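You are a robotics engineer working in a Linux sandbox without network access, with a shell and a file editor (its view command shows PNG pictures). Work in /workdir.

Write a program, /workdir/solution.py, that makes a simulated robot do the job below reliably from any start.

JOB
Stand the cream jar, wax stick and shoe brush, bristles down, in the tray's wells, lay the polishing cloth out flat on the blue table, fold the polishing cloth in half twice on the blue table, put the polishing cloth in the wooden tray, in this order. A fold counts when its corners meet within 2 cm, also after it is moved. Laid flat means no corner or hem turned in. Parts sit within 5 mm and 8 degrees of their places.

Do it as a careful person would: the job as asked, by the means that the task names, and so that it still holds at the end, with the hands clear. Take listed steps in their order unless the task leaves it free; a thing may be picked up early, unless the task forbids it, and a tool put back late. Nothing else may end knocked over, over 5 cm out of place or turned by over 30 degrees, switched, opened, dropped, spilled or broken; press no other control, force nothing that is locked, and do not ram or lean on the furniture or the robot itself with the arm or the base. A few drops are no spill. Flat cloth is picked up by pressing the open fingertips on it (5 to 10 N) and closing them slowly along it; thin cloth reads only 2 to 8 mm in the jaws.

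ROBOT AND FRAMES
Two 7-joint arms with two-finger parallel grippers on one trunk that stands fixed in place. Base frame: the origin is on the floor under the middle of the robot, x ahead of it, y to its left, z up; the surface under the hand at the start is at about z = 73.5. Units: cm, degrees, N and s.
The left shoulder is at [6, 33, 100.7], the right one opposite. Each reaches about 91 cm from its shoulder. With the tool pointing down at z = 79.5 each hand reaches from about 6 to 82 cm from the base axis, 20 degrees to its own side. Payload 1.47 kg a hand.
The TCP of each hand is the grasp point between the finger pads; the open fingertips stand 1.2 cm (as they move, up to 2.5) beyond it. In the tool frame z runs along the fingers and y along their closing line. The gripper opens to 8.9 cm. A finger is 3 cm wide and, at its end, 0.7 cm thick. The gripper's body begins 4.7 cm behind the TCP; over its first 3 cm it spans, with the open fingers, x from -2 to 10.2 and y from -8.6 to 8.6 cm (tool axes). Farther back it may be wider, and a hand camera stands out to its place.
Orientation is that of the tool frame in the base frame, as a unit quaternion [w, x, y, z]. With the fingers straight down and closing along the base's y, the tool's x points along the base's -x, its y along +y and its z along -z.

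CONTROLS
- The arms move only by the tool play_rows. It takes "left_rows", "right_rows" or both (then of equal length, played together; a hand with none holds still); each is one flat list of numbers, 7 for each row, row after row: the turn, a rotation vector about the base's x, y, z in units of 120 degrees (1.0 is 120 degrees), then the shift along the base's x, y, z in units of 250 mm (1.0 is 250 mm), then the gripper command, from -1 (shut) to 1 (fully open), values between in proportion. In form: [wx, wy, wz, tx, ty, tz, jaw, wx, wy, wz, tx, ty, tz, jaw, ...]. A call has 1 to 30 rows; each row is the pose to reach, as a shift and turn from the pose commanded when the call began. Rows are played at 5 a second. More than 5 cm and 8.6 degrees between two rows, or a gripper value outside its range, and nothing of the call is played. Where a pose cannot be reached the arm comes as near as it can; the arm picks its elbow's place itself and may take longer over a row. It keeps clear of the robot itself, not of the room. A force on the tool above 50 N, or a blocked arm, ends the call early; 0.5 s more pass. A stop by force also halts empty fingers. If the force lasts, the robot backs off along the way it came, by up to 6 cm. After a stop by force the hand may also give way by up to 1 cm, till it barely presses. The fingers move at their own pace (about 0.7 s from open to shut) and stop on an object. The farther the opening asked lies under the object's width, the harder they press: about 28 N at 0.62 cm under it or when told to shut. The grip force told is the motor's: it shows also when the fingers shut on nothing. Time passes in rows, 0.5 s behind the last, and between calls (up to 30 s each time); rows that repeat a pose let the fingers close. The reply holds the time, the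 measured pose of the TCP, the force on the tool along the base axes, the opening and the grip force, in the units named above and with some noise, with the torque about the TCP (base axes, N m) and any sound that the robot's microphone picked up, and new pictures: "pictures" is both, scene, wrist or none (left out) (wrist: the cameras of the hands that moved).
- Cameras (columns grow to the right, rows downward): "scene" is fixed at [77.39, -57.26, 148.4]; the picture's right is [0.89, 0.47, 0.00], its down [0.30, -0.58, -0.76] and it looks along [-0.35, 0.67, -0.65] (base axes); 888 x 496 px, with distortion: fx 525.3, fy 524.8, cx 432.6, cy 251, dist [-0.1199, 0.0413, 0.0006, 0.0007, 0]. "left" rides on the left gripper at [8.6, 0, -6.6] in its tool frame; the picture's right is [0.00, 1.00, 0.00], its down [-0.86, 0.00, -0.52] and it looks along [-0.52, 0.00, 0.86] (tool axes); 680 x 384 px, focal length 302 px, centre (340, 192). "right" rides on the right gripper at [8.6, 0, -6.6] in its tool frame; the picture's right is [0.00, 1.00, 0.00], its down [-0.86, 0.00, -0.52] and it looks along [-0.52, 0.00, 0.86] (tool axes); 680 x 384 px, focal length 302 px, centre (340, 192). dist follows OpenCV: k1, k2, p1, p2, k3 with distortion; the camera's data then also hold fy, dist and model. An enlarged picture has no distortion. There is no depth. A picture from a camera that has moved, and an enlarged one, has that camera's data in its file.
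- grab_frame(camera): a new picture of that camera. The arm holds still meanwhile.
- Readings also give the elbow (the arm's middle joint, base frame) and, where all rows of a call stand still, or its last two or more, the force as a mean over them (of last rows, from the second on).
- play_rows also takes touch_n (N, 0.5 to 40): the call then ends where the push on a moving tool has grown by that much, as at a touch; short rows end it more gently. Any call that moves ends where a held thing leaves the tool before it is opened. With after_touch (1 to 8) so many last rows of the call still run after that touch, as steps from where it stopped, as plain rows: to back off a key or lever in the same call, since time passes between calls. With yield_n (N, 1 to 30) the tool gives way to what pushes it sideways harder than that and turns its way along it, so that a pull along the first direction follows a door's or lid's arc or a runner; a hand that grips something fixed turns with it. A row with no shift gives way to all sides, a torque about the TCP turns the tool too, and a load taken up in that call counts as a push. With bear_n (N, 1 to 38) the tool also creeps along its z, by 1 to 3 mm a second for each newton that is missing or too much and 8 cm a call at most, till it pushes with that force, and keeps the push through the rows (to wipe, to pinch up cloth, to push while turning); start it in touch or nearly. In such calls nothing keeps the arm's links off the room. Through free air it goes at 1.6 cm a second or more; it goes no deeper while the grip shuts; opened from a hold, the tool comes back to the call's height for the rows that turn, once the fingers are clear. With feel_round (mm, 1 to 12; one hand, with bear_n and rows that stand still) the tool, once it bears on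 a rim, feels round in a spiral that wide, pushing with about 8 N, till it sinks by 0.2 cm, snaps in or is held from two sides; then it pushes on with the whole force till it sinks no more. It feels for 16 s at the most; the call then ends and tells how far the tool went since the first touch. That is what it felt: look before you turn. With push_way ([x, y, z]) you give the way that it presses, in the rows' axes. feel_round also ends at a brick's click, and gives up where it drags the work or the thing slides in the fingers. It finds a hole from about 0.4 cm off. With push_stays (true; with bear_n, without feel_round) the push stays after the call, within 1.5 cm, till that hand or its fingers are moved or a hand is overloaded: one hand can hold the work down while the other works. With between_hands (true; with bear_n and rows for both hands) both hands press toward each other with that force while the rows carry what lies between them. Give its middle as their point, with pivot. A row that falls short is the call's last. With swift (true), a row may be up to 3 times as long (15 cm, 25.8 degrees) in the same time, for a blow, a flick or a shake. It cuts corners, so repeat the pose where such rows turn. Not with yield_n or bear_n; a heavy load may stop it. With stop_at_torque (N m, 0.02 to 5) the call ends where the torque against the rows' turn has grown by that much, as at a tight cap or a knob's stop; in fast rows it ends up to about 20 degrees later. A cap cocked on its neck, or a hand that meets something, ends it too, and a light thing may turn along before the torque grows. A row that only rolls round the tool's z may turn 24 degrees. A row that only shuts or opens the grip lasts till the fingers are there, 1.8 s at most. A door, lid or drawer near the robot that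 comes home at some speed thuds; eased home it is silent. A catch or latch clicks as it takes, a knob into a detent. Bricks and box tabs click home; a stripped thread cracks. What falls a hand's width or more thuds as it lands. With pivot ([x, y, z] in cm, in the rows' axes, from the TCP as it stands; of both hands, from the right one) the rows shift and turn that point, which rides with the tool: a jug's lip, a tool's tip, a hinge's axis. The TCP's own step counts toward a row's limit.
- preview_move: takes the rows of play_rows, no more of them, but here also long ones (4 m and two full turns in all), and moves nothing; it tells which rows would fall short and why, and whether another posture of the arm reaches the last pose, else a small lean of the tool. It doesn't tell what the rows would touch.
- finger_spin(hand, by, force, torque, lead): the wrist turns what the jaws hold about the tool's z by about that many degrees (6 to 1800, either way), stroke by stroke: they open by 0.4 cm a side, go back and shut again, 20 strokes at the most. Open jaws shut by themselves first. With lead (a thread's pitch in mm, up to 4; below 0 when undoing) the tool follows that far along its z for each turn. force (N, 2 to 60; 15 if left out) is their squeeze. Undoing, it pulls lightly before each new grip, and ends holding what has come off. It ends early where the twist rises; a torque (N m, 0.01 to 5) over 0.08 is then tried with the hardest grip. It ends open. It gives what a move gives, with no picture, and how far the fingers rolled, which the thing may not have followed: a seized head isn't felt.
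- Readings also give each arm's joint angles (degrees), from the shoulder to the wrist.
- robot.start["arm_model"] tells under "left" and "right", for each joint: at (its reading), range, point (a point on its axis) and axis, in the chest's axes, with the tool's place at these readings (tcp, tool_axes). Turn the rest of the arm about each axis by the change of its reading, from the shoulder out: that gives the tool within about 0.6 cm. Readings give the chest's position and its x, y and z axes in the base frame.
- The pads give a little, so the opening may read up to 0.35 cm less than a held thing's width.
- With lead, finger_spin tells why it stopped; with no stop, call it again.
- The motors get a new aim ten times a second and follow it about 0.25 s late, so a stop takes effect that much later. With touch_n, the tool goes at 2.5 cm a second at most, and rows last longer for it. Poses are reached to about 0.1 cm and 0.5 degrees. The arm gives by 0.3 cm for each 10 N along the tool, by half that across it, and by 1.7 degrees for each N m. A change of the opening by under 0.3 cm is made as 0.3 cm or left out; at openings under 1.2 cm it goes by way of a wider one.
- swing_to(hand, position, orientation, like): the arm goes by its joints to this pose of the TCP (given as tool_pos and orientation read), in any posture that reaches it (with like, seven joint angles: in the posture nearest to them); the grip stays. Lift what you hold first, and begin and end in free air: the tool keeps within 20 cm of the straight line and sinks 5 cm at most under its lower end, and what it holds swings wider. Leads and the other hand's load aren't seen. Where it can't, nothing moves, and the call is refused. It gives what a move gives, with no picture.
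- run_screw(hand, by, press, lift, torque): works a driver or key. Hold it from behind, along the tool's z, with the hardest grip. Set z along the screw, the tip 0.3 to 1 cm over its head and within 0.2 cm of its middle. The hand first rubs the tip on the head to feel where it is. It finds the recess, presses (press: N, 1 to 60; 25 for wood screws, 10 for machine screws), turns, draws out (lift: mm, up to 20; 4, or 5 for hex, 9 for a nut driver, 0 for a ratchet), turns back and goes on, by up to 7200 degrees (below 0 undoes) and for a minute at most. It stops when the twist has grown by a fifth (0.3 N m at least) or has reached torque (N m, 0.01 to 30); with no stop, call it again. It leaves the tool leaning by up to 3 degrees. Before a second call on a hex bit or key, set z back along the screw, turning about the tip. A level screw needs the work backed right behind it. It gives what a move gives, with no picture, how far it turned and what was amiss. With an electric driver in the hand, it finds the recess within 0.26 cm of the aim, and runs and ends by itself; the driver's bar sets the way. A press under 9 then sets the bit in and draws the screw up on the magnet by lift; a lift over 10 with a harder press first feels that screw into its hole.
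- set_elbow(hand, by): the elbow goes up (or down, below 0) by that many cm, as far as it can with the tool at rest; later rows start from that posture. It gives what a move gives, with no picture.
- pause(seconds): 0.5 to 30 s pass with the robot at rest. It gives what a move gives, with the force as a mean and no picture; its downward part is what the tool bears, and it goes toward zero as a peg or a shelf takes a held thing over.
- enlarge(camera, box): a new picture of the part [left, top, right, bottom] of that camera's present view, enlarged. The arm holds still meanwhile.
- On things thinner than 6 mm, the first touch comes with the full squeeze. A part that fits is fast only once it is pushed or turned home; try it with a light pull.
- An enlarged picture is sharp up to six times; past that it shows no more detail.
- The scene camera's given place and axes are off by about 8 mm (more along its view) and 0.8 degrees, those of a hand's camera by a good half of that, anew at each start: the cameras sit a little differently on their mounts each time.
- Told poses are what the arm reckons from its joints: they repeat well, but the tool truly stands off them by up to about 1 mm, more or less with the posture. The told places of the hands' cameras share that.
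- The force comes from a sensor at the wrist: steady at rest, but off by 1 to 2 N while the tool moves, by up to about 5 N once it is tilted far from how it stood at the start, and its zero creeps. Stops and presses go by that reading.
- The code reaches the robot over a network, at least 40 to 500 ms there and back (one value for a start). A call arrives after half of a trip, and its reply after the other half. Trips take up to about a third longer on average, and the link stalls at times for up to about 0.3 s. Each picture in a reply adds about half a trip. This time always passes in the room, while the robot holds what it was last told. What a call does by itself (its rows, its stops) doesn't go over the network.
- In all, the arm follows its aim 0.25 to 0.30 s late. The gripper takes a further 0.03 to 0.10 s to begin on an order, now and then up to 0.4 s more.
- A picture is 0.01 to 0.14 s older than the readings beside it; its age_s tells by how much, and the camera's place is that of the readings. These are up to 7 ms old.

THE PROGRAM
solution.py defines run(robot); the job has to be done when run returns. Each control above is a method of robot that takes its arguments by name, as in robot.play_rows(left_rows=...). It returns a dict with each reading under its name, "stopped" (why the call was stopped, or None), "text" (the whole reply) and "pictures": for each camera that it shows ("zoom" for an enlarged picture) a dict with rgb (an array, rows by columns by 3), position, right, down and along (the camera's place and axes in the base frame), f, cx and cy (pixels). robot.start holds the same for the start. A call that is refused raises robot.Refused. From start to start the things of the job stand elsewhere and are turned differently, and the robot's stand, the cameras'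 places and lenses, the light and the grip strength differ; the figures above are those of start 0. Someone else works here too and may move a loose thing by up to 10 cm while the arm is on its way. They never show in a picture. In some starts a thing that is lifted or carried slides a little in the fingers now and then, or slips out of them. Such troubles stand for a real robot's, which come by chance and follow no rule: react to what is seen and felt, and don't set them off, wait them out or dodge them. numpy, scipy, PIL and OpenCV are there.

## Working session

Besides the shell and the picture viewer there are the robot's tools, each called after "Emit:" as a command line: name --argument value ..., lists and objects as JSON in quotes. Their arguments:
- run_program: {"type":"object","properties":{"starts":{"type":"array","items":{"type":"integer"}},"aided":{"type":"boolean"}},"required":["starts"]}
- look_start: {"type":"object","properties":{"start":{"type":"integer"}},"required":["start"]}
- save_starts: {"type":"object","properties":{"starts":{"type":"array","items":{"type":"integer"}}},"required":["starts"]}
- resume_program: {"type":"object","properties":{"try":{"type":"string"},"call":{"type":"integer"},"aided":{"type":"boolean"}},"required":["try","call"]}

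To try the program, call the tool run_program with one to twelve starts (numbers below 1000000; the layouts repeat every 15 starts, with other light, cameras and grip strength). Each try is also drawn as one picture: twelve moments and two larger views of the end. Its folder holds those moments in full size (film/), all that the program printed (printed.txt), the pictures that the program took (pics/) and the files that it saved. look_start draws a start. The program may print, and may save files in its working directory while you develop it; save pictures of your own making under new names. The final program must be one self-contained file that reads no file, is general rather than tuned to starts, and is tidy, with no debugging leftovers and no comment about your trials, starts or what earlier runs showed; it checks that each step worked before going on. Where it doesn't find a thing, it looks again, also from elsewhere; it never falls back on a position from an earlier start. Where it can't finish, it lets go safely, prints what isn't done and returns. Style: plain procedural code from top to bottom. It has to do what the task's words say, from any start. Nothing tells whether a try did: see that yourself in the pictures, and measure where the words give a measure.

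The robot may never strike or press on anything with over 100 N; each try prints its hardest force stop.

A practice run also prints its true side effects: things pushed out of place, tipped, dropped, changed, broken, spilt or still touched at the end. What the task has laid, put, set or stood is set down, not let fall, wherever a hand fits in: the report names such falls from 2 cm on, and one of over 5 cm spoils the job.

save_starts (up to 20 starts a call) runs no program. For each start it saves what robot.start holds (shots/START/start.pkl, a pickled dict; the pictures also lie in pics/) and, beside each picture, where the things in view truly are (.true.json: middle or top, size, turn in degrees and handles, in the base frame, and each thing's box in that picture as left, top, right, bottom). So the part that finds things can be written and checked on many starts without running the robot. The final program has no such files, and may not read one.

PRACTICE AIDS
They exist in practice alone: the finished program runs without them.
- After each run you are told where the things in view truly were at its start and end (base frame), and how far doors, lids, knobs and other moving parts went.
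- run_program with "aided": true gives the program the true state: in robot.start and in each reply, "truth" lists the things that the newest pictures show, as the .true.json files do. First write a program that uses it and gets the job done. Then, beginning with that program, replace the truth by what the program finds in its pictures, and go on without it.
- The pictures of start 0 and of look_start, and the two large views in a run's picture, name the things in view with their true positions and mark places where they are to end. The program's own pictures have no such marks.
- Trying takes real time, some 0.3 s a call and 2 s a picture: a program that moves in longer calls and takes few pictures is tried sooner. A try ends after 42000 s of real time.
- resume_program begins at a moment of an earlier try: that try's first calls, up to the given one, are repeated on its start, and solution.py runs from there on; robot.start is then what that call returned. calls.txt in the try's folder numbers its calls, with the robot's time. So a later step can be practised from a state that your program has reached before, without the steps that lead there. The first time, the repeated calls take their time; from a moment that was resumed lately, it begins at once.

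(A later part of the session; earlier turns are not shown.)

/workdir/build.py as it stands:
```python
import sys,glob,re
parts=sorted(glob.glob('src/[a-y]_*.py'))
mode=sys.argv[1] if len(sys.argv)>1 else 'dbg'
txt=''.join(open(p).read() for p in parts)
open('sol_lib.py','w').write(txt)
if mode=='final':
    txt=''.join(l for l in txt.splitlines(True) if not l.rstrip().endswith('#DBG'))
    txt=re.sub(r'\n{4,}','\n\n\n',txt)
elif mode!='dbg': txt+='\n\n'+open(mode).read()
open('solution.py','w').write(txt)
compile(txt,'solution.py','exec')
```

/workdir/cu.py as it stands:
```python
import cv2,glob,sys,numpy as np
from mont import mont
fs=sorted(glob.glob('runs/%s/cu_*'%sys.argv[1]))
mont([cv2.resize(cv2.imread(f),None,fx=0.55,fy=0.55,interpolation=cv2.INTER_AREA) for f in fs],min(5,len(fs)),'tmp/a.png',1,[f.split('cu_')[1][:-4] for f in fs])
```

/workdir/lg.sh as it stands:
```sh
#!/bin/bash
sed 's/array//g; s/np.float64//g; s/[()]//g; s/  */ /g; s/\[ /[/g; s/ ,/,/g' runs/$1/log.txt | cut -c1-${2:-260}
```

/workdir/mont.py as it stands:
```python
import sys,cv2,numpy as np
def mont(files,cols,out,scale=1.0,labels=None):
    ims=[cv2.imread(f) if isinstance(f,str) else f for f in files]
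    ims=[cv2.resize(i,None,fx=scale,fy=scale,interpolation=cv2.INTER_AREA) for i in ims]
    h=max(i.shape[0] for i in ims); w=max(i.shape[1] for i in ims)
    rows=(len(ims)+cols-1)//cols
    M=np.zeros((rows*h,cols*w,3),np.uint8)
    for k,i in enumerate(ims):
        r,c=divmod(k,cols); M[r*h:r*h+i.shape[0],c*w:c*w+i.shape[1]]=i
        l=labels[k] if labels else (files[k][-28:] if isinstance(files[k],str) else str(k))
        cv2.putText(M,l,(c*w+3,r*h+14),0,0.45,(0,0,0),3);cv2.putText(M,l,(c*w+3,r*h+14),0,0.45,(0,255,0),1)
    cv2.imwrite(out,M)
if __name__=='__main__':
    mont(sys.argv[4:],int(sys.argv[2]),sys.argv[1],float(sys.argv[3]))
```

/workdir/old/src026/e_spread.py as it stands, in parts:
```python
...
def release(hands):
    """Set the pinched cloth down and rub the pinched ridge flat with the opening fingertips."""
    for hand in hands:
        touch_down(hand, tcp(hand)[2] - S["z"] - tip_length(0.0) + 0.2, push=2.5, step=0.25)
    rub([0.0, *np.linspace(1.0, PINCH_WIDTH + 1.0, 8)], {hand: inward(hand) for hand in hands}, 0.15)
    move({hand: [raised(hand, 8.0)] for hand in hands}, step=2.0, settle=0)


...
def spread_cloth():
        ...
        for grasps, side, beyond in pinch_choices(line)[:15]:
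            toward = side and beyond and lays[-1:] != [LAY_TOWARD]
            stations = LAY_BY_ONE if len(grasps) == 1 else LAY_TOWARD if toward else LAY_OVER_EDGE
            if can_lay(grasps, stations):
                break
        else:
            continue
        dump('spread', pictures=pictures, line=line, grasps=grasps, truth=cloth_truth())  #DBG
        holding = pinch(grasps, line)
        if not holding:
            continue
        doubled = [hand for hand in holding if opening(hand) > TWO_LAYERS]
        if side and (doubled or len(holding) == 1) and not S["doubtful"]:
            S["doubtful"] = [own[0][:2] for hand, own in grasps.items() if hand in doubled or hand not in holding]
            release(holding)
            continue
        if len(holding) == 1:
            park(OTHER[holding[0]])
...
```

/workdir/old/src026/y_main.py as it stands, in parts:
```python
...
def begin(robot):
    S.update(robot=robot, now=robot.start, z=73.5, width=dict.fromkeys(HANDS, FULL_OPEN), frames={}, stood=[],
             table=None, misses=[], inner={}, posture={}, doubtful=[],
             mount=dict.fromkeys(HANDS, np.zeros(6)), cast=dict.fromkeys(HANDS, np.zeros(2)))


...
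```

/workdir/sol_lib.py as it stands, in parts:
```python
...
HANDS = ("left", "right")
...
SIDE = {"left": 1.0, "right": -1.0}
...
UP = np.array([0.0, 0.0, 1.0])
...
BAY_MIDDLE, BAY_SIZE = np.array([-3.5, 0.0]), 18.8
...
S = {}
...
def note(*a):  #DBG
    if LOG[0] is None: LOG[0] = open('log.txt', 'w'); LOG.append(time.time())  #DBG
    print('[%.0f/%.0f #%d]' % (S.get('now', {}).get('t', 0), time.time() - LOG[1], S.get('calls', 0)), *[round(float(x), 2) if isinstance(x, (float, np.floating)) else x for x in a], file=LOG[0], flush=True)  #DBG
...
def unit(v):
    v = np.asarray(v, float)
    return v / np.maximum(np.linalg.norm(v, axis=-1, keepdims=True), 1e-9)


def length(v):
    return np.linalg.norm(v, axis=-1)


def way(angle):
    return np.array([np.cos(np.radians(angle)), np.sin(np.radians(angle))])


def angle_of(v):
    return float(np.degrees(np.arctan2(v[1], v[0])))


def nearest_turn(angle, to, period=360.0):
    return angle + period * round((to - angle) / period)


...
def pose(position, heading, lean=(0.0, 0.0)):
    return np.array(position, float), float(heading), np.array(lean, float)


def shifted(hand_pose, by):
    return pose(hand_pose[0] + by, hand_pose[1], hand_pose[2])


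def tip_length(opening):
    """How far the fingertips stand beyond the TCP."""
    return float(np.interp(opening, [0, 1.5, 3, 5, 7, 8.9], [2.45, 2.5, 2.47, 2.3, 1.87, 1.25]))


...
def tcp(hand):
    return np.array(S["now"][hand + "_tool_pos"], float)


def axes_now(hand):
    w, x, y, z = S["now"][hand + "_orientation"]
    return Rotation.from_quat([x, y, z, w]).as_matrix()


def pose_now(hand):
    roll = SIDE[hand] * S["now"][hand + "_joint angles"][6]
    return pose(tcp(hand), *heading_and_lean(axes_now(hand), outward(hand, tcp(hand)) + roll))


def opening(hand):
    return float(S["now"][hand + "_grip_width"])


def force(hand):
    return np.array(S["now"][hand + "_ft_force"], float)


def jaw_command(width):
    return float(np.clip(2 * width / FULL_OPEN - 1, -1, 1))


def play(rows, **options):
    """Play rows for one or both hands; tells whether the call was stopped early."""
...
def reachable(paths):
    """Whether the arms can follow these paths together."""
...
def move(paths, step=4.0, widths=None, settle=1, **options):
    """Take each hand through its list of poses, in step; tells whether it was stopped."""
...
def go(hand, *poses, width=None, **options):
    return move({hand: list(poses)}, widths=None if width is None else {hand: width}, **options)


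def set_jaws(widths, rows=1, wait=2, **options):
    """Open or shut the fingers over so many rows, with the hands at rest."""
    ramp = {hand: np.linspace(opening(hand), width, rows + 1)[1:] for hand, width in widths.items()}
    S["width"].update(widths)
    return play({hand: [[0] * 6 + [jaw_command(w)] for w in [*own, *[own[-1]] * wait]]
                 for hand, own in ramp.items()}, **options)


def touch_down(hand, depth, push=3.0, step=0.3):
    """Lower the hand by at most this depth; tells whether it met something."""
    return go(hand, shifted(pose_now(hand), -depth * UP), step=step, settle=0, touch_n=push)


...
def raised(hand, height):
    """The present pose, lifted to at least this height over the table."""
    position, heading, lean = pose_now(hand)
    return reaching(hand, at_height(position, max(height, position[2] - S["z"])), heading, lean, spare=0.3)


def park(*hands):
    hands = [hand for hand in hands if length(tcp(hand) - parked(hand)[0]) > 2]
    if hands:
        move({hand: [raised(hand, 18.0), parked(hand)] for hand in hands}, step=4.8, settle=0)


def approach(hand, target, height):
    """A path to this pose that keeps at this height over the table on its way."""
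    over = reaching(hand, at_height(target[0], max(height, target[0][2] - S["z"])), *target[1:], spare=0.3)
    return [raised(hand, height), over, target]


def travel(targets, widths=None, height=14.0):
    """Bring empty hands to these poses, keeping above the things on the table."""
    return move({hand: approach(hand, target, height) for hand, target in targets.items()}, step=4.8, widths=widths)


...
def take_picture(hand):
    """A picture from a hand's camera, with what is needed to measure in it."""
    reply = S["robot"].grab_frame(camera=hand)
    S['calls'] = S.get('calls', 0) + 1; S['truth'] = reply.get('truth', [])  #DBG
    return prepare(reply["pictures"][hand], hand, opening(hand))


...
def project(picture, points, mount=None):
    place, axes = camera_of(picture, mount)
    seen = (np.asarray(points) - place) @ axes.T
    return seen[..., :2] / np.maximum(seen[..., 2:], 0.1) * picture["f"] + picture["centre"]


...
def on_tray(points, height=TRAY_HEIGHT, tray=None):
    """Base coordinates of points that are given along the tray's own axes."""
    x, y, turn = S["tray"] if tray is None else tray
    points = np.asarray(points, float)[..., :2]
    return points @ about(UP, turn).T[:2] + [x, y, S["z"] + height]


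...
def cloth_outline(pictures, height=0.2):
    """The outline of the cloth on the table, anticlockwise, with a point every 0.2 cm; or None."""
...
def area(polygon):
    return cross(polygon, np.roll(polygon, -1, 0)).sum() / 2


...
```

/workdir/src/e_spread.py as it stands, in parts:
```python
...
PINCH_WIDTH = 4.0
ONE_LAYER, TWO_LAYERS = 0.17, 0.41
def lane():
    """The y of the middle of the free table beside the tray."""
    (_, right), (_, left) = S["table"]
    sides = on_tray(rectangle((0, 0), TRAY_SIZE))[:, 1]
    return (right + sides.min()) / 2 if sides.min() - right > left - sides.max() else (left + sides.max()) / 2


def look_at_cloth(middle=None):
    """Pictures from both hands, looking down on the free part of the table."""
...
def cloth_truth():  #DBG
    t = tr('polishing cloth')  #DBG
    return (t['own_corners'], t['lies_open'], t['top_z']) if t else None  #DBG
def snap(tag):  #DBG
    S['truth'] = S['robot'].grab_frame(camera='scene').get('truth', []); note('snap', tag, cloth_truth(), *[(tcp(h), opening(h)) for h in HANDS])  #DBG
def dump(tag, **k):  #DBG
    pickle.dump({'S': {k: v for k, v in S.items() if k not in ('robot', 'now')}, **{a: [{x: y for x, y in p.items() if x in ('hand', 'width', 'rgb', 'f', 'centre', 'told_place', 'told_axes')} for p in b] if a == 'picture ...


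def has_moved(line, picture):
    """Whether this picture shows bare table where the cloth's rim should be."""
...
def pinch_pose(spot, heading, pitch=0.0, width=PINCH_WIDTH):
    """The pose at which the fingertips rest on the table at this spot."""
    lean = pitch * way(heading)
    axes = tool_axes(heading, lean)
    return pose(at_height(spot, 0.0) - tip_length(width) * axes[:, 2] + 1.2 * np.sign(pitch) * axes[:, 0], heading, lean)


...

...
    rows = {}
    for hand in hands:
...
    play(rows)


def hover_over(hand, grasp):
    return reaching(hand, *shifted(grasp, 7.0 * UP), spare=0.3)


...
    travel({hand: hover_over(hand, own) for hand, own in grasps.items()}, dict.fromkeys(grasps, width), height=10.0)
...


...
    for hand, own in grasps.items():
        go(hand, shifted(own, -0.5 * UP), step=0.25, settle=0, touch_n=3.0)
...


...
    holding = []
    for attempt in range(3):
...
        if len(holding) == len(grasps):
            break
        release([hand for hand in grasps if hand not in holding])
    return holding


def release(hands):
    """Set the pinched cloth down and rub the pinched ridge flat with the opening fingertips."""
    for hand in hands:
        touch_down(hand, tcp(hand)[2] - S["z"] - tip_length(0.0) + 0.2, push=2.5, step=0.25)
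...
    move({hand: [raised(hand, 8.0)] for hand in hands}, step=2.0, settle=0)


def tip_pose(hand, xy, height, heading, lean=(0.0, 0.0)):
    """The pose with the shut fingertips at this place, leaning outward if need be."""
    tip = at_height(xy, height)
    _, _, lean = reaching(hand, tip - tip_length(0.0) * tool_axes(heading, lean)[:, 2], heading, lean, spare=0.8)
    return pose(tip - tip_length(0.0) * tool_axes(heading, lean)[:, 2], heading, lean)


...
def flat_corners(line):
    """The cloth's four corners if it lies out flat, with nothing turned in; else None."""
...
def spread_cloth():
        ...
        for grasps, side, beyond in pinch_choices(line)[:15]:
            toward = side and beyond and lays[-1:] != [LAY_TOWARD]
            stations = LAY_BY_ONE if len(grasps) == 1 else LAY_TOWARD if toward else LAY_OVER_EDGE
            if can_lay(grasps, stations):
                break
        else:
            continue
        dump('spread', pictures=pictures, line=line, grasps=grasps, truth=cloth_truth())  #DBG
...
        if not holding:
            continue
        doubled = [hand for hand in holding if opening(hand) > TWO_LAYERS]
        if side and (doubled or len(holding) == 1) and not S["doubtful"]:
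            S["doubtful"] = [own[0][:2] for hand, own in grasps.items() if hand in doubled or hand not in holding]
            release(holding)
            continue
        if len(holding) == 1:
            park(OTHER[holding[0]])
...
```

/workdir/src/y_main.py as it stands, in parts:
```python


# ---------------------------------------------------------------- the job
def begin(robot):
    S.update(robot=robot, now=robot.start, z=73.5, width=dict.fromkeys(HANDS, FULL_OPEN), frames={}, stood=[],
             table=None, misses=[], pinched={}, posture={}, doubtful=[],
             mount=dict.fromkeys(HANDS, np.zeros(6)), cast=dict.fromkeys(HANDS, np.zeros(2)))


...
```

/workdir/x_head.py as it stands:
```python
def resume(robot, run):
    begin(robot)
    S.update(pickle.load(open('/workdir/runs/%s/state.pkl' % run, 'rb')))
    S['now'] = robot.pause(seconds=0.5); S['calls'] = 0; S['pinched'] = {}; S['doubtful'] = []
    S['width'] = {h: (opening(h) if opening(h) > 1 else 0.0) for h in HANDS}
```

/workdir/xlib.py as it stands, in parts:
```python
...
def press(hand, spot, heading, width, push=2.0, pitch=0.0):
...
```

Emit:
resume_program --try "020_start5" --call 203 --aided true

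```text
start 5: the program ran to its end; ended at 639 s after 95 calls; force stops 0; side effects: none; picture: runs/026_start5/film.png
truly, at the start (base frame, cm): shoe brush middle [73.2, 22.4, 75.2], turned 158.0 degrees; cream jar middle [67.4, 2.7, 75.5], turned -8.0 degrees; wax stick middle [73.4, 12.5, 76.4], turned -149.0 degrees; polishing cloth middle [78.1, -8.3, 75.5], its own corners [[72.6, 1.1, 73.6], [76.4, -8.7, 73.6], [87.0, -17.2, 69.8], [72.0, -7.4, 73.6]], 24% lying open; blue table top [59.0, 0.5, 73.5], turned 0.0 degrees; wooden tray top [48.5, 20.0, 74.1], turned -90.0 degrees; ninth strap end middle [58.6, -38.8, 82.3], turned to 125.0 degrees (shut 0.0, open 125.0); small punch middle [39.8, 40.0, 76.5], turned -90.0 degrees; small punch middle [44.2, 40.0, 76.5], turned -90.0 degrees; small punch middle [35.4, 40.0, 76.5], turned -90.0 degrees; first strap end middle [62.2, -38.3, 82.2], turned to 125.0 degrees (shut 0.0, open 125.0); medium punch middle [48.6, 40.0, 76.5], turned -90.0 degrees; wooden tray middle [52.0, 20.0, 74.8], turned -90.0 degrees; medium punch middle [37.6, 44.0, 76.5], turned -90.0 degrees; large punch middle [42.0, 44.0, 76.5], turned -90.0 degrees; medium punch middle [46.4, 44.0, 76.5], turned -90.0 degrees
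truly, at the end (base frame, cm): shoe brush middle [61.8, 24.6, 75.8], turned 90.0 degrees; cream jar middle [61.8, 16.9, 76.1], turned -98.0 degrees; wax stick middle [61.8, 12.2, 77.0], turned 121.0 degrees; polishing cloth middle [54.6, -14.1, 74.1], its own corners [[68.0, -21.2, 73.9], [43.2, -21.6, 73.6], [42.8, -21.9, 73.8], [63.2, -23.1, 73.9]], 46% lying open; blue table top [59.0, 0.5, 73.5], turned 0.0 degrees; wooden tray top [48.5, 20.0, 74.1], turned -90.0 degrees; ninth strap end middle [58.6, -38.8, 82.3], turned to 125.0 degrees (shut 0.0, open 125.0); first strap end middle [62.2, -38.3, 82.2], turned to 125.0 degrees (shut 0.0, open 125.0); second strap end middle [64.5, -38.3, 82.2], turned to 125.0 degrees (shut 0.0, open 125.0); eighth strap end middle [58.6, -45.2, 82.3], turned to 125.0 degrees (shut 0.0, open 125.0); third strap end middle [67.0, -38.7, 82.2], turned to 125.0 degrees (shut 0.0, open 125.0); seventh strap end middle [62.9, -45.6, 82.2], turned to 125.0 degrees (shut 0.0, open 125.0); moulded upper middle [61.2, -42.1, 78.1], turned 0.0 degrees; fourth strap end middle [68.9, -41.2, 82.2], turned to 125.0 degrees (shut 0.0, open 125.0); wooden tray middle [52.0, 20.0, 74.8], turned -90.0 degrees; sixth strap end middle [65.4, -45.2, 82.2], turned to 125.0 degrees (shut 0.0, open 125.0)
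truly, parts that move: ninth strap end turns from 0 (shut) to 125 (open) degrees: 125 at the start, 125 to 125 on the way, 125 at the end; first strap end turns from 0 (shut) to 125 (open) degrees: 125 at the start, 125 to 125 on the way, 125 at the end; eighth strap end turns from 0 (shut) to 125 (open) degrees: 125 at the start, 125 to 125 on the way, 125 at the end; third strap end turns from 0 (shut) to 125 (open) degrees: 125 at the start, 125 to 125 on the way, 125 at the end; fourth strap end turns from 0 (shut) to 125 (open) degrees: 125 at the start, 125 to 125 on the way, 125 at the end; fifth strap end turns from 0 (shut) to 125 (open) degrees: 125 at the start, 125 to 125 on the way, 125 at the end; seventh strap end turns from 0 (shut) to 125 (open) degrees: 125 at the start, 125 to 125 on the way, 125 at the end; sixth strap end turns from 0 (shut) to 125 (open) degrees: 125 at the start, 125 to 125 on the way, 125 at the end
```

```bash
cd /workdir; ./lg.sh 026_start5 130 | grep -E "RES|!!| x " | head -20
```

```text
[431/81 #6] RES 7.0 0.7 0 12.2 0.43 7.8
[453/158 #14] RES 4.5 0.7 0 12.7 1.12 28.2
[479/268 #22] RES 7.0 0.42 0 6.6 0.43 8.3
[500/339 #30] RES 5.5 0.6 10 10.5 1.08 27.7
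[520/414 #38] RES 4.5 0.25 0 5.6 0.97 25.5
[546/509 #46] RES 7.0 0.7 0 10.0 0.69 17.5
[566/584 #54] RES 4.5 0.7 0 10.6 0.48 28.0
[586/654 #62] RES 7.0 0.42 0 7.9 0.48 27.7
[607/724 #70] RES 5.5 0.6 10 8.8 1.04 26.6
[627/794 #78] RES 4.5 0.25 0 5.7 0.43 28.3
[639/838 #84] x 393.32 box [16.72 29.22] DIST [24.8, 0.5, 20.4, 5.2, 25.2, 20.1]
```

```bash
cd /workdir && mkdir -p old/src026 && cp src/* old/src026/ && python3 - <<'EOF'
p='src/e_spread.py'; s=open(p).read()
a=s.index('def pinch(grasps'); b=s.index('def release(hands)')
s=s[:a]+'''def hover(grasps, line, width):
    """Bring the open hands over these grasps; tells whether the cloth is still where it was seen."""
    travel({hand: hover_over(hand, own) for hand, own in grasps.items()}, dict.fromkeys(grasps, width), height=10.0)
    return not has_moved(line, take_picture(next(iter(grasps))))


def pinch(grasps, slides, width, push):
    """Press the open fingertips on the cloth, close them and lift a little."""
    move({hand: [shifted(own, 1.4 * UP)] for hand, own in grasps.items()}, step=0.5, settle=0, touch_n=6.0,
         widths=dict.fromkeys(grasps, width))
    for hand, own in grasps.items():
        go(hand, shifted(own, -0.5 * UP), step=0.25, settle=0, touch_n=3.0)
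    note('touched', *[(tcp(h) - grasps[h][0], force(h)[2]) for h in grasps])  #DBG
    S["pinched"].update({hand: (width, slide) for hand, slide in slides.items()})
    rub(list(grasps), np.linspace(width, 0.0, int(width / 0.45)), push)
    note('closed', *[(opening(h), S['now'][h + '_grip_force'], force(h)[2]) for h in grasps])  #DBG
    move({hand: [shifted(pose_now(hand), 1.5 * UP)] for hand in grasps}, step=0.75, settle=2)
    note('lifted', *[(h, opening(h), S['now'][h + '_grip_force']) for h in grasps])  #DBG


def pinch_rim(grasps, line):
    """Pinch the cloth near its rim, with the inner fingers at rest; gives the hands that then hold it."""
    holding = []
    for attempt in range(3):
        inward = {hand: unit(line.mean(0) - own[0][:2]) for hand, own in grasps.items() if hand not in holding}
        pinch({hand: shifted(grasps[hand], 0.5 * attempt * np.append(own, 0.0)) for hand, own in inward.items()},
              {hand: np.clip(1.5 * own @ way(grasps[hand][1] + 90), -1, 1) for hand, own in inward.items()},
              PINCH_WIDTH, 0.42)
        holding = [hand for hand in grasps if opening(hand) >= ONE_LAYER]
        if len(holding) == len(grasps):
            break
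        release([hand for hand in grasps if hand not in holding])
    return holding


'''+s[b:]
a=s.index('def rub('); b=s.index('def hover_over')
s=s[:a]+'''def rub(hands, widths, push):
    """Open or shut the pressed fingertips slowly; a hand that slides along keeps one of them at rest."""
    rows = {}
    for hand in hands:
        start, slide = opening(hand), S["pinched"][hand][1] * np.append(way(pose_now(hand)[1] + 90), 0.0)
        rows[hand] = [[0, 0, 0, *(slide * (start - w) / 2 + (tip_length(w) - tip_length(start) - push) * UP) / 25,
                       jaw_command(w)] for w in [widths[0], *widths, widths[-1], widths[-1]]]
    S["width"].update(dict.fromkeys(hands, widths[-1]))
    play(rows)


'''+s[b:]
s=s.replace('''    rub([0.0, *np.linspace(1.0, PINCH_WIDTH + 1.0, 8)], {hand: inward(hand) for hand in hands}, 0.15)''','''    rub(hands, [0.0, *np.linspace(1.0, S["pinched"][hands[0]][0] + 1.0, 8)], 0.15)''')
s=s.replace('''        holding = pinch(grasps, line)
''','''        holding = pinch_rim(grasps, line) if hover(grasps, line, PINCH_WIDTH) else []
''')
open(p,'w').write(s)
p='src/y_main.py'; s=open(p).read()
s=s.replace('inner={}','pinched={}'); open(p,'w').write(s)
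p='x_head.py'; s=open(p).read()
s=s.replace("S['inner'] = {}","S['pinched'] = {}"); open(p,'w').write(s)
EOF
cat > src/f_fold.py <<'EOF'


# ---------------------------------------------------------------- folding and stowing
# The cloth is folded by pinching both ends of the crease, lifting till the halves hang together and laying them
# down with the crease leading.  Stations: how far the fingertips are short of the goal, how high, and their tilt.

FOLD_STATIONS = [(19.0, 17.0, 0.0), (17.0, 13.0, 8.0), (11.0, 8.0, 20.0), (3.0, 2.5, 32.0), (0.0, 1.2, 32.0)]
TRAY_STATIONS = [(14.0, 21.0, 0.0), (14.0, 15.0, 0.0), (13.0, 12.5, 6.0), (8.0, 8.0, 18.0), (2.5, 3.6, 30.0),
                 (0.0, 2.2, 30.0)]
HANDS_APART = 11.4


def look(tag, middle=None):  #DBG
    P = look_at_cloth(middle); line = cloth_outline(P); dump(tag, pictures=P, line=line, truth=cloth_truth())  #DBG
    c = np.array(cloth_truth()[0]); b = box_of(line) if line is not None else np.zeros((4, 2)); note(tag, 0 if line is None else area(line), 'box', length(b - np.roll(b, 1, 0))[:2], 'DIST', [round(float(length(c[i] - c[j])), 1) for i, j in ((0, 1), (1, 2), (2, 3), (3, 0), (0, 2), (1, 3))])  #DBG
    return line  #DBG


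def box_of(line):
    """The corners of the least rectangle round an outline, anticlockwise."""
    corners = cv2.boxPoints(cv2.minAreaRect(line.astype(np.float32))).astype(float)
    return corners if area(corners) > 0 else corners[::-1]


def crease_paths(stations, goal, forward, across, gap, headings):
    """The hands' paths when they lay a crease at the goal, the left hand lying across from the right one."""
    return {hand: [tip_pose(hand, goal - back * way(forward) + SIDE[hand] * gap / 2 * way(across), height,
                            headings[hand], -tilt * way(forward)) for back, height, tilt in stations]
            for hand in HANDS}


def plan_crease(creases, stations, goal, forward, across, headings, width, roll=0.0):
    """Grasps at the ends of the first of these creases that the arms can lay at the goal, and their paths."""
    def turn_of(ends):
        return nearest_turn(across - angle_of(ends[0] - ends[1]), 0.0)

    for ends in sorted([*creases, *[ends[::-1] for ends in creases if not roll]], key=lambda ends: abs(turn_of(ends))):
        turn, middle = turn_of(ends), np.mean(ends, 0)
        gap = max(length(ends[0] - ends[1]) - 4.0, HANDS_APART)
        grasps, paths = {}, crease_paths(stations, goal, forward, across, gap, headings)
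        for hand in HANDS:
            spot = middle + SIDE[hand] * gap / 2 * way(across - turn)
            position, heading, _ = pinch_pose(spot, headings[hand] - turn, width=width)
            grasps[hand] = pose(position, heading, -roll * way(forward - turn))
            paths[hand][:0] = [tip_pose(hand, spot - share * way(forward - turn), height, heading)
                               for share, height in ((0.3 * roll, 7.0), (1.5 * roll, stations[0][1]))]
        if reachable({hand: [*approach(hand, hover_over(hand, own), 10.0), own, *paths[hand]]
                      for hand, own in grasps.items()}):
            return grasps, paths
    return None, None


def draw_off(forward, rise):
    """Open the tilted fingers and draw them out from under the crease."""
    set_jaws(dict.fromkeys(HANDS, 2.5), wait=1)
    move({hand: [shifted(pose_now(hand), np.append(ahead * way(forward), up))
                 for ahead, up in ((3.5, rise), (4.5, 7.0))] for hand in HANDS}, step=1.0, settle=0)


def fold(line, creases, goal, forward, across, headings, width, push, least):
    """Fold the cloth along one of these creases; tells whether it was lifted."""
    grasps, paths = plan_crease(creases, FOLD_STATIONS, goal, forward, across, headings, width)
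    if grasps is None or not hover(grasps, line, width):
        return False
    pinch(grasps, dict.fromkeys(HANDS, 0.0), width, push)
    if min(map(opening, HANDS)) < least:
        release(HANDS)
        return False
    move({hand: own[:3] for hand, own in paths.items()}, step=2.0, settle=2)
    snap('fold hung')  #DBG
    move({hand: own[3:] for hand, own in paths.items()}, step=1.5)
    snap('fold held')  #DBG
    draw_off(forward, 1.0)
    return True


def midlines(corners):
    middles = (corners + np.roll(corners, -1, 0)) / 2
    return sorted([middles[[0, 2]], middles[[1, 3]]], key=lambda ends: length(ends[0] - ends[1]))


def first_fold(line):
    return fold(line, midlines(flat_corners(line)), np.array([S["table"][0][0] + 21.0, lane() + 6.0]), 65.0, 155.0,
                dict.fromkeys(HANDS, -25.0), PINCH_WIDTH, 0.45, ONE_LAYER)


def second_fold(line):
    return fold(line, midlines(box_of(line))[:1], np.array([S["table"][0][0] + 13.0, lane()]), 180.0, 90.0,
                {"left": 90.0, "right": -90.0}, 6.5, 0.65, TWO_LAYERS)


def stow(line, bite=3.0, width=4.5, roll=4.0, push=0.35):
    """Scoop the folded cloth up by its near crease and lay it in the tray's bay; tells whether it was lifted."""
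    corners = box_of(line)
    edges = [corners[[i, (i + 1) % 4]] for i in range(4)]
    crease = min(edges, key=lambda ends: ends[:, 0].sum())
    crease = crease + (bite - width / 2) * unit(corners.mean(0) - crease.mean(0))
    turn = S["tray"][2]
    goal = on_tray(BAY_MIDDLE + [-5.5, 0.0])[:2]
    grasps, paths = plan_crease([crease], TRAY_STATIONS, goal, turn + 180.0, turn + 90.0,
                                {hand: turn + SIDE[hand] * 90.0 for hand in HANDS}, width, roll)
    if grasps is None or not hover(grasps, line, width):
        return False
    pinch(grasps, {hand: -SIDE[hand] for hand in HANDS}, width, push)
    snap('scooped')  #DBG
    if min(map(opening, HANDS)) < TWO_LAYERS:
        release(HANDS)
        return False
    move({hand: own[:3] for hand, own in paths.items()}, step=2.0, settle=2)
    snap('stow hung')  #DBG
    move({hand: own[3:] for hand, own in paths.items()}, step=1.5)
    snap('stow held')  #DBG
    draw_off(turn + 180.0, 3.0)
    return True
EOF
cat x_head.py - > x1.py <<'EOF'

def run(robot):
    resume(robot, '020_start5')
    for ty in (10, 20, 25):
        paths = crease_paths(TRAY_STATIONS, np.array([43.0, ty]), 180.0, 90.0, 11.4, {'left': 90.0, 'right': -90.0})
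        note('reach', ty, reachable({h: [tip_pose(h, (52, -10 + SIDE[h] * 5.7), 21, SIDE[h] * 90), *p] for h, p in paths.items()}))
    line = look('fold1')
    note(second_fold(line))
    line = look('fold2')
    pickle.dump({k: v for k, v in S.items() if k not in ('robot', 'now')}, open('state.pkl', 'wb'))
    note(stow(line))
    look('stowed', (52, 12))
EOF
python3 build.py x1.py
```

```text
(no output)
```

Emit:
resume_program --try "020_start5" --call 203 --aided true

```text
start 5: the program ran to its end; ended at 495 s after 51 calls; force stops 0; side effects: none; picture: runs/027_start5/film.png
truly, at the start (base frame, cm): shoe brush middle [73.2, 22.4, 75.2], turned 158.0 degrees; cream jar middle [67.4, 2.7, 75.5], turned -8.0 degrees; wax stick middle [73.4, 12.5, 76.4], turned -149.0 degrees; polishing cloth middle [78.1, -8.3, 75.5], its own corners [[72.6, 1.1, 73.6], [76.4, -8.7, 73.6], [87.0, -17.2, 69.8], [72.0, -7.4, 73.6]], 24% lying open; blue table top [59.0, 0.5, 73.5], turned 0.0 degrees; wooden tray top [48.5, 20.0, 74.1], turned -90.0 degrees; ninth strap end middle [58.6, -38.8, 82.3], turned to 125.0 degrees (shut 0.0, open 125.0); small punch middle [39.8, 40.0, 76.5], turned -90.0 degrees; small punch middle [44.2, 40.0, 76.5], turned -90.0 degrees; small punch middle [35.4, 40.0, 76.5], turned -90.0 degrees; first strap end middle [62.2, -38.3, 82.2], turned to 125.0 degrees (shut 0.0, open 125.0); medium punch middle [48.6, 40.0, 76.5], turned -90.0 degrees; wooden tray middle [52.0, 20.0, 74.8], turned -90.0 degrees; medium punch middle [37.6, 44.0, 76.5], turned -90.0 degrees; large punch middle [42.0, 44.0, 76.5], turned -90.0 degrees; medium punch middle [46.4, 44.0, 76.5], turned -90.0 degrees
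truly, at the end (base frame, cm): shoe brush middle [61.8, 24.6, 75.8], turned 90.0 degrees; cream jar middle [61.8, 16.9, 76.1], turned -98.0 degrees; wax stick middle [61.8, 12.2, 77.0], turned 121.0 degrees; polishing cloth middle [48.2, 20.1, 74.6], its own corners [[57.2, 15.8, 74.2], [54.8, 12.6, 74.5], [54.3, 12.6, 74.2], [54.8, 12.9, 74.7]], 28% lying open; blue table top [59.0, 0.5, 73.5], turned 0.0 degrees; wooden tray top [48.5, 20.0, 74.1], turned -90.0 degrees; small punch middle [39.8, 40.0, 76.5], turned -90.0 degrees; small punch middle [35.4, 40.0, 76.5], turned -90.0 degrees; small punch middle [44.2, 40.0, 76.5], turned -90.0 degrees; medium punch middle [48.6, 40.0, 76.5], turned -90.0 degrees; punch rack middle [42.0, 42.0, 74.6], turned -90.0 degrees; medium punch middle [37.6, 44.0, 76.5], turned -90.0 degrees; wooden tray middle [52.0, 20.0, 74.8], turned -90.0 degrees; large punch middle [42.0, 44.0, 76.5], turned -90.0 degrees; medium punch middle [33.2, 44.0, 76.5], turned -90.0 degrees; medium punch middle [46.4, 44.0, 76.5], turned -90.0 degrees
truly, parts that move: ninth strap end turns from 0 (shut) to 125 (open) degrees: 125 at the start, 125 to 125 on the way, 125 at the end; first strap end turns from 0 (shut) to 125 (open) degrees: 125 at the start, 125 to 125 on the way, 125 at the end; second strap end turns from 0 (shut) to 125 (open) degrees: 125 at the start, 125 to 125 on the way, 125 at the end; eighth strap end turns from 0 (shut) to 125 (open) degrees: 125 at the start, 125 to 125 on the way, 125 at the end; third strap end turns from 0 (shut) to 125 (open) degrees: 125 at the start, 125 to 125 on the way, 125 at the end; seventh strap end turns from 0 (shut) to 125 (open) degrees: 125 at the start, 125 to 125 on the way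, 125 at the end; fourth strap end turns from 0 (shut) to 125 (open) degrees: 125 at the start, 125 to 125 on the way, 125 at the end; sixth strap end turns from 0 (shut) to 125 (open) degrees: 125 at the start, 125 to 125 on the way, 125 at the end
```

```bash
cd /workdir; ./lg.sh 027_start5 200 | head -50; ls runs/027_start5/pics | grep png | tr '\n' ' '
```

```text
[406/0 #0] reach 10 True
[406/1 #0] reach 20 True
[406/1 #0] preview left hand would fall short: row 7 row 7: the arm would meet the robot's body; short by 2.5 cm and 0.0 degrees; another posture of the arm reaches the
[406/1 #0] reach 25 False
[408/3 #3] LOOK [[68.3, -17.1, 73.6], [38.8, -18.1, 73.6], [38.1, -18.1, 73.7], [67.6, -18.2, 74.0]], 0.51, 75.0
[408/3 #3] fold1 435.93 box [30.6 14.8] DIST [29.5, 0.7, 29.5, 1.4, 30.2, 28.8]
[413/6 #5] bare 0.0
[420/18 #8] touched [-0.04, -0.03, 0.31], 0.7 [0.05, 0.02, 0.38], 1.7
[431/65 #9] closed 0.41, 28.0, 8.6 0.43, 8.1, 11.0
[432/73 #10] lifted 'left', 0.41, 27.8 'right', 0.43, 7.8
[436/97 #11] snap fold hung [[68.9, -14.2, 76.5], [67.2, -16.8, 78.6], [66.7, -17.6, 78.8], [70.1, -17.4, 79.1]], 0.09, 93.3 [66.72, -5.02, 93. ], 0.41 [67.04, -16.56, 92.95], 0.43
[442/127 #12] snap fold held [[62.0, -14.9, 73.6], [59.6, -17.4, 73.7], [59.2, -17.8, 73.6], [60.0, -17.6, 74.0]], 0.25, 77.1 [46.75, -5.21, 76.74], 0.41 [46.76, -16.62, 76.79], 0.43
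[446/140 #14] True
[450/142 #15] unwind right [169.2, 33.0, -156.2, 145.8, 10.3, 34.3, 6.2] [44.9, -10.2, -27.2, 123.6, -21.7, 37.5, 30.9]
[454/145 #17] LOOK [[62.0, -15.0, 73.6], [59.6, -17.4, 73.7], [59.3, -17.9, 73.6], [60.0, -17.7, 74.0]], 0.26, 75.9
[454/145 #17] fold2 232.03 box [16.9 15. ] DIST [3.4, 0.6, 0.8, 3.4, 4.0, 0.6]
[459/149 #19] bare 0.0
[467/167 #22] touched [0.02, 0.01, 0.29], 0.8 [0.08, -0.02, 0.35], 2.1
[470/191 #23] closed 0.56, 6.6, 8.2 0.76, 12.8, 11.7
[471/199 #24] lifted 'left', 0.41, 28.2 'right', 0.48, 4.7
[471/200 #24] snap scooped [[62.3, -14.8, 73.6], [59.9, -17.3, 73.7], [59.7, -17.7, 73.6], [60.0, -17.6, 74.0]], 0.23, 76.5 [48.03, -5.1, 77.35], 0.41 [48., -16.47, 77.38], 0.48
[478/234 #25] snap stow hung [[57.8, 16.0, 79.8], [56.4, 13.0, 82.4], [56.0, 13.2, 81.3], [59.6, 13.5, 83.0]], 0.08, 96.1 [57.06, 25.72, 96.92], 0.41 [56.91, 14.2, 96.91], 0.48
[483/265 #26] snap stow held [[57.2, 15.9, 74.2], [54.9, 12.7, 74.5], [54.3, 12.6, 74.2], [54.8, 13.0, 74.7]], 0.25, 77.2 [41.81, 25.73, 77.81], 0.41 [41.79, 14.35, 77.81], 0.43
[488/277 #28] !! left hand out of reach, approached as far as the arm can: row 7 row 7: the arm would meet the other arm; short by 0.8 cm and 0.0 degrees
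[488/277 #29] !! left hand out of reach, approached as far as the arm can: row 1 row 1: the arm would meet the other arm; short by 0.7 cm and 0.0 degrees
[489/278 #30] !! left hand out of reach, approached as far as the arm can: row 1 row 1: the arm would meet the other arm; short by 0.8 cm and 0.0 degrees
[490/279 #31] !! left hand out of reach, approached as far as the arm can: row 1 row 1: the arm would meet the other arm; short by 0.8 cm and 0.0 degrees
[490/279 #31] True
[492/280 #32] !! left hand out of reach, approached as far as the arm can: row 1 row 1: the arm would meet the other arm; short by 3.8 cm and 0.0 degrees
[492/280 #33] !! left hand out of reach, approached as far as the arm can: row 1 row 1: the arm would meet the other arm; short by 2.2 cm and 3.0 degrees
[493/281 #34] !! left hand out of reach, approached as far as the arm can: row 1 row 1: the arm would meet the other arm; short by 4.6 cm and 6.0 degrees
[494/282 #35] !! left hand out of reach, approached as far as the arm can: row 1 row 1: the arm would meet the other arm; short by 2.7 cm and 6.0 degrees
[494/282 #35] unwind left [-128.3, 10.2, 168.4, 168.1, 83.6, -21.0, 40.2] [-11.4, -10.4, 26.4, 124.5, -6.4, 35.1, 20.0]
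[494/282 #35] unwind refused
[494/282 #35] unwind right [112.4, 25.0, -54.3, 120.6, -13.1, 30.7, 153.3] [44.9, -10.2, -27.2, 123.6, -21.7, 37.5, 30.9]
[494/282 #35] unwind refused
[494/283 #37] LOOK [[57.2, 15.8, 74.2], [54.8, 12.6, 74.5], [54.3, 12.6, 74.2], [54.8, 12.9, 74.7]], 0.28, 76.1
[494/283 #37] stowed 140.03 box [14. 14.3] DIST [4.0, 0.6, 0.8, 3.8, 4.3, 0.4]
243_right.png 249_left.png 250_right.png 253_left.png 261_scene.png 263_scene.png 268_left.png 269_right.png 272_left.png 279_scene.png 281_scene.png 283_scene.png 295_left.png 296_right.png 
```

```bash
cd /workdir && cat x_head.py xlib.py - > x1.py <<'EOF'

def run(robot):
    resume(robot, '020_start5')
    hand = 'right'; park('left')
    for w, push, pitch, inset in ((4.0, 1.3, 0, 2.2), (4.0, 0.7, 20, 1.5), (4.0, 2.0, 0, 2.2), (4.0, 0.2, 0, 2.2), (4.0, 1.3, 20, 1.5)):
        snap('c'); c = np.array(cloth_truth()[0])[:, :2]
        spot = c.mean(0) + [0, inset]
        press(hand, spot, -90.0, w, push=3.0, pitch=-pitch)
        S['pinched'][hand] = (w, 0.0)
        rub([hand], np.linspace(w, 0.0, int(w / 0.45)), push)
        f = force(hand)[2]; o = opening(hand), S['now'][hand + '_grip_force']
        snap('c'); d = np.array(cloth_truth()[0])[:, :2]
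        go(hand, shifted(pose_now(hand), 1.5 * UP), step=0.75)
        snap('c'); e = np.array(cloth_truth()[0])[:, :2]
        g = lambda q: np.array([length(c[0] - c[1]) - length(q[0] - q[1]), length(c[3] - c[2]) - length(q[3] - q[2])])
        note('RES', w, push, pitch, f, o, opening(hand), S['now'][hand + '_grip_force'], 'gather low/top', g(d), g(e))
        touch_down(hand, tcp(hand)[2] - S["z"] - tip_length(0.0) + 0.2, push=2.5, step=0.25)
        rub([hand], [0.0, *np.linspace(1.0, w + 2.0, 8)], push)
        go(hand, raised(hand, 8.0), step=2.0, settle=0)
    look('x')
EOF
python3 build.py x1.py
```

```text
(no output)
```

Emit:
resume_program --try "020_start5" --call 203 --aided true

```text
start 5: the program ran to its end; ended at 545 s after 60 calls; force stops 0; side effects: none; picture: runs/028_start5/film.png
truly, at the start (base frame, cm): shoe brush middle [73.2, 22.4, 75.2], turned 158.0 degrees; cream jar middle [67.4, 2.7, 75.5], turned -8.0 degrees; wax stick middle [73.4, 12.5, 76.4], turned -149.0 degrees; polishing cloth middle [78.1, -8.3, 75.5], its own corners [[72.6, 1.1, 73.6], [76.4, -8.7, 73.6], [87.0, -17.2, 69.8], [72.0, -7.4, 73.6]], 24% lying open; blue table top [59.0, 0.5, 73.5], turned 0.0 degrees; wooden tray top [48.5, 20.0, 74.1], turned -90.0 degrees; ninth strap end middle [58.6, -38.8, 82.3], turned to 125.0 degrees (shut 0.0, open 125.0); small punch middle [39.8, 40.0, 76.5], turned -90.0 degrees; small punch middle [44.2, 40.0, 76.5], turned -90.0 degrees; small punch middle [35.4, 40.0, 76.5], turned -90.0 degrees; first strap end middle [62.2, -38.3, 82.2], turned to 125.0 degrees (shut 0.0, open 125.0); medium punch middle [48.6, 40.0, 76.5], turned -90.0 degrees; wooden tray middle [52.0, 20.0, 74.8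], turned -90.0 degrees; medium punch middle [37.6, 44.0, 76.5], turned -90.0 degrees; large punch middle [42.0, 44.0, 76.5], turned -90.0 degrees; medium punch middle [46.4, 44.0, 76.5], turned -90.0 degrees
truly, at the end (base frame, cm): shoe brush middle [61.8, 24.6, 75.8], turned 90.0 degrees; cream jar middle [61.8, 16.9, 76.1], turned -98.0 degrees; wax stick middle [61.8, 12.2, 77.0], turned 121.0 degrees; polishing cloth middle [53.5, -12.3, 73.9], its own corners [[67.6, -18.4, 73.6], [40.9, -20.5, 73.6], [40.7, -20.9, 73.7], [65.7, -19.9, 73.6]], 48% lying open; blue table top [59.0, 0.5, 73.5], turned 0.0 degrees; wooden tray top [48.5, 20.0, 74.1], turned -90.0 degrees; ninth strap end middle [58.6, -38.8, 82.3], turned to 125.0 degrees (shut 0.0, open 125.0); first strap end middle [62.2, -38.3, 82.2], turned to 125.0 degrees (shut 0.0, open 125.0); second strap end middle [64.5, -38.3, 82.2], turned to 125.0 degrees (shut 0.0, open 125.0); eighth strap end middle [58.6, -45.2, 82.3], turned to 125.0 degrees (shut 0.0, open 125.0); third strap end middle [67.0, -38.7, 82.2], turned to 125.0 degrees (shut 0.0, open 125.0); seventh strap end middle [62.9, -45.6, 82.2], turned to 125.0 degrees (shut 0.0, open 125.0); moulded upper middle [61.2, -42.1, 78.1], turned 0.0 degrees; fourth strap end middle [68.9, -41.2, 82.2], turned to 125.0 degrees (shut 0.0, open 125.0); wooden tray middle [52.0, 20.0, 74.8], turned -90.0 degrees; sixth strap end middle [65.4, -45.2, 82.2], turned to 125.0 degrees (shut 0.0, open 125.0)
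truly, parts that move: ninth strap end turns from 0 (shut) to 125 (open) degrees: 125 at the start, 125 to 125 on the way, 125 at the end; first strap end turns from 0 (shut) to 125 (open) degrees: 125 at the start, 125 to 125 on the way, 125 at the end; second strap end turns from 0 (shut) to 125 (open) degrees: 125 at the start, 125 to 125 on the way, 125 at the end; eighth strap end turns from 0 (shut) to 125 (open) degrees: 125 at the start, 125 to 125 on the way, 125 at the end; third strap end turns from 0 (shut) to 125 (open) degrees: 125 at the start, 125 to 125 on the way, 125 at the end; seventh strap end turns from 0 (shut) to 125 (open) degrees: 125 at the start, 125 to 125 on the way, 125 at the end; fourth strap end turns from 0 (shut) to 125 (open) degrees: 125 at the start, 125 to 125 on the way, 125 at the end; sixth strap end turns from 0 (shut) to 125 (open) degrees: 125 at the start, 125 to 125 on the way, 125 at the end
```

```bash
cd /workdir; ./lg.sh 028_start5 150 | grep -E "RES|!!| x " | head -20
```

```text
[429/61 #6] RES 4.0 1.3 0 20.9 0.52, 5.7 0.24 27.3 gather low/top [3.98 4.3 ] [3.58 4.2 ]
[455/130 #9] !! stopped in row 3 right hand: the held thing left the tool; the commanded pose is now the measured one
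[466/159 #14] RES 4.0 0.7 20 12.4 1.08, 27.9 1.04 28.2 gather low/top [2.33 2.88] [2.26 2.69]
[491/227 #22] RES 4.0 2.0 0 33.4 1.16, 27.6 1.12 27.9 gather low/top [2.72 3.07] [3.05 3.48]
[498/250 #25] !! stopped in row 4 right hand: the held thing left the tool; the commanded pose is now the measured one
[510/283 #30] RES 4.0 0.2 0 4.5 1.04, 24.7 1.04 24.3 gather low/top [3.38 3.59] [3.3 3.4]
[529/327 #38] RES 4.0 1.3 20 24.0 1.12, 28.0 1.08 28.5 gather low/top [2.27 2.49] [2.59 2.89]
[540/356 #41] !! stopped in row 3 right hand: the held thing left the tool; the commanded pose is now the measured one
[544/360 #44] x 411.09 box [30.08 15.84] DIST [26.8, 0.5, 25.0, 2.4, 27.0, 24.8]
```

```bash
cd /workdir && cat >> xlib.py <<'EOF'

def tipshot(hand, tag):
    p = take_picture(hand)
    c = project(p, tcp(hand) + 1.5 * axes_now(hand)[:, 2])
    r = S['robot'].enlarge(camera=hand, box=[int(c[0]-100), int(c[1]-55), int(c[0]+100), int(c[1]+85)])
    cv2.imwrite('cu_%03d_%s.png' % (S['calls'], '%s_%.2f_%.0f' % (tag, opening(hand), S['now'][hand + '_grip_force'])), r['pictures']['zoom']['rgb'][:, :, ::-1])
EOF
cat x_head.py xlib.py - > x1.py <<'EOF'

def run(robot):
    resume(robot, '020_start5')
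    hand = 'right'; park('left')
    snap('c'); c = np.array(cloth_truth()[0])[:, :2]
    for w, push, dx in ((5.0, 0.6, 0.0), (5.0, 0.6, 8.0)):
        spot = c.mean(0) + [dx, 1.3]
        press(hand, spot, -90.0, w, push=3.0)
        S['pinched'][hand] = (w, 0.0)
        rub([hand], np.linspace(w, 3.0, 5), push); tipshot(hand, 'a')
        rub([hand], np.linspace(3.0, 1.6, 4), 0.2); tipshot(hand, 'b')
        rub([hand], np.linspace(1.6, 0.0, 4), 0.2); tipshot(hand, 'c')
        note(force(hand))
        go(hand, shifted(pose_now(hand), 1.0 * UP), step=0.75); tipshot(hand, 'd')
        go(hand, shifted(pose_now(hand), 2.5 * UP), step=0.75); tipshot(hand, 'e')
        touch_down(hand, tcp(hand)[2] - S["z"] - tip_length(0.0) + 0.2, push=2.5, step=0.25)
        rub([hand], [0.0, *np.linspace(1.0, w + 2.0, 8)], push)
        go(hand, raised(hand, 8.0), step=2.0, settle=0)
EOF
python3 build.py x1.py
```

```text
(no output)
```

Emit:
resume_program --try "020_start5" --call 203 --aided true

```text
start 5: the program ran to its end; ended at 474 s after 45 calls; force stops 0; side effects: none; picture: runs/029_start5/film.png
truly, at the start (base frame, cm): shoe brush middle [73.2, 22.4, 75.2], turned 158.0 degrees; cream jar middle [67.4, 2.7, 75.5], turned -8.0 degrees; wax stick middle [73.4, 12.5, 76.4], turned -149.0 degrees; polishing cloth middle [78.1, -8.3, 75.5], its own corners [[72.6, 1.1, 73.6], [76.4, -8.7, 73.6], [87.0, -17.2, 69.8], [72.0, -7.4, 73.6]], 24% lying open; blue table top [59.0, 0.5, 73.5], turned 0.0 degrees; wooden tray top [48.5, 20.0, 74.1], turned -90.0 degrees; ninth strap end middle [58.6, -38.8, 82.3], turned to 125.0 degrees (shut 0.0, open 125.0); small punch middle [39.8, 40.0, 76.5], turned -90.0 degrees; small punch middle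 [44.2, 40.0, 76.5], turned -90.0 degrees; small punch middle [35.4, 40.0, 76.5], turned -90.0 degrees; first strap end middle [62.2, -38.3, 82.2], turned to 125.0 degrees (shut 0.0, open 125.0); medium punch middle [48.6, 40.0, 76.5], turned -90.0 degrees; wooden tray middle [52.0, 20.0, 74.8], turned -90.0 degrees; medium punch middle [37.6, 44.0, 76.5], turned -90.0 degrees; large punch middle [42.0, 44.0, 76.5], turned -90.0 degrees; medium punch middle [46.4, 44.0, 76.5], turned -90.0 degrees
truly, at the end (base frame, cm): shoe brush middle [61.8, 24.6, 75.8], turned 90.0 degrees; cream jar middle [61.8, 16.9, 76.1], turned -98.0 degrees; wax stick middle [61.8, 12.2, 77.0], turned 121.0 degrees; polishing cloth middle [53.5, -12.0, 74.0], its own corners [[66.3, -19.0, 73.6], [40.4, -19.6, 73.6], [40.0, -19.7, 73.8], [66.3, -19.4, 74.0]], 47% lying open; blue table top [59.0, 0.5, 73.5], turned 0.0 degrees; wooden tray top [48.5, 20.0, 74.1], turned -90.0 degrees; moulded upper middle [61.2, -42.1, 78.1], turned 0.0 degrees; toe rest middle [60.3, -42.0, 75.3], turned 0.0 degrees; small punch middle [35.4, 40.0, 76.5], turned -90.0 degrees; small punch middle [39.8, 40.0, 76.5], turned -90.0 degrees; medium punch middle [37.6, 44.0, 76.5], turned -90.0 degrees; medium punch middle [33.2, 44.0, 76.5], turned -90.0 degrees; small punch middle [44.2, 40.0, 76.5], turned -90.0 degrees; large punch middle [42.0, 44.0, 76.5], turned -90.0 degrees; medium punch middle [46.4, 44.0, 76.5], turned -90.0 degrees; medium punch middle [48.6, 40.0, 76.5], turned -90.0 degrees
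truly, parts that move: ninth strap end turns from 0 (shut) to 125 (open) degrees: 125 at the start, 125 to 125 on the way, 125 at the end; first strap end turns from 0 (shut) to 125 (open) degrees: 125 at the start, 125 to 125 on the way, 125 at the end; second strap end turns from 0 (shut) to 125 (open) degrees: 125 at the start, 125 to 125 on the way, 125 at the end; eighth strap end turns from 0 (shut) to 125 (open) degrees: 125 at the start, 125 to 125 on the way, 125 at the end; third strap end turns from 0 (shut) to 125 (open) degrees: 125 at the start, 125 to 125 on the way, 125 at the end; seventh strap end turns from 0 (shut) to 125 (open) degrees: 125 at the start, 125 to 125 on the way, 125 at the end; fourth strap end turns from 0 (shut) to 125 (open) degrees: 125 at the start, 125 to 125 on the way, 125 at the end; sixth strap end turns from 0 (shut) to 125 (open) degrees: 125 at the start, 125 to 125 on the way, 125 at the end
```

```bash
cd /workdir && python3 cu.py 029_start5
```

```text
(no output)
```

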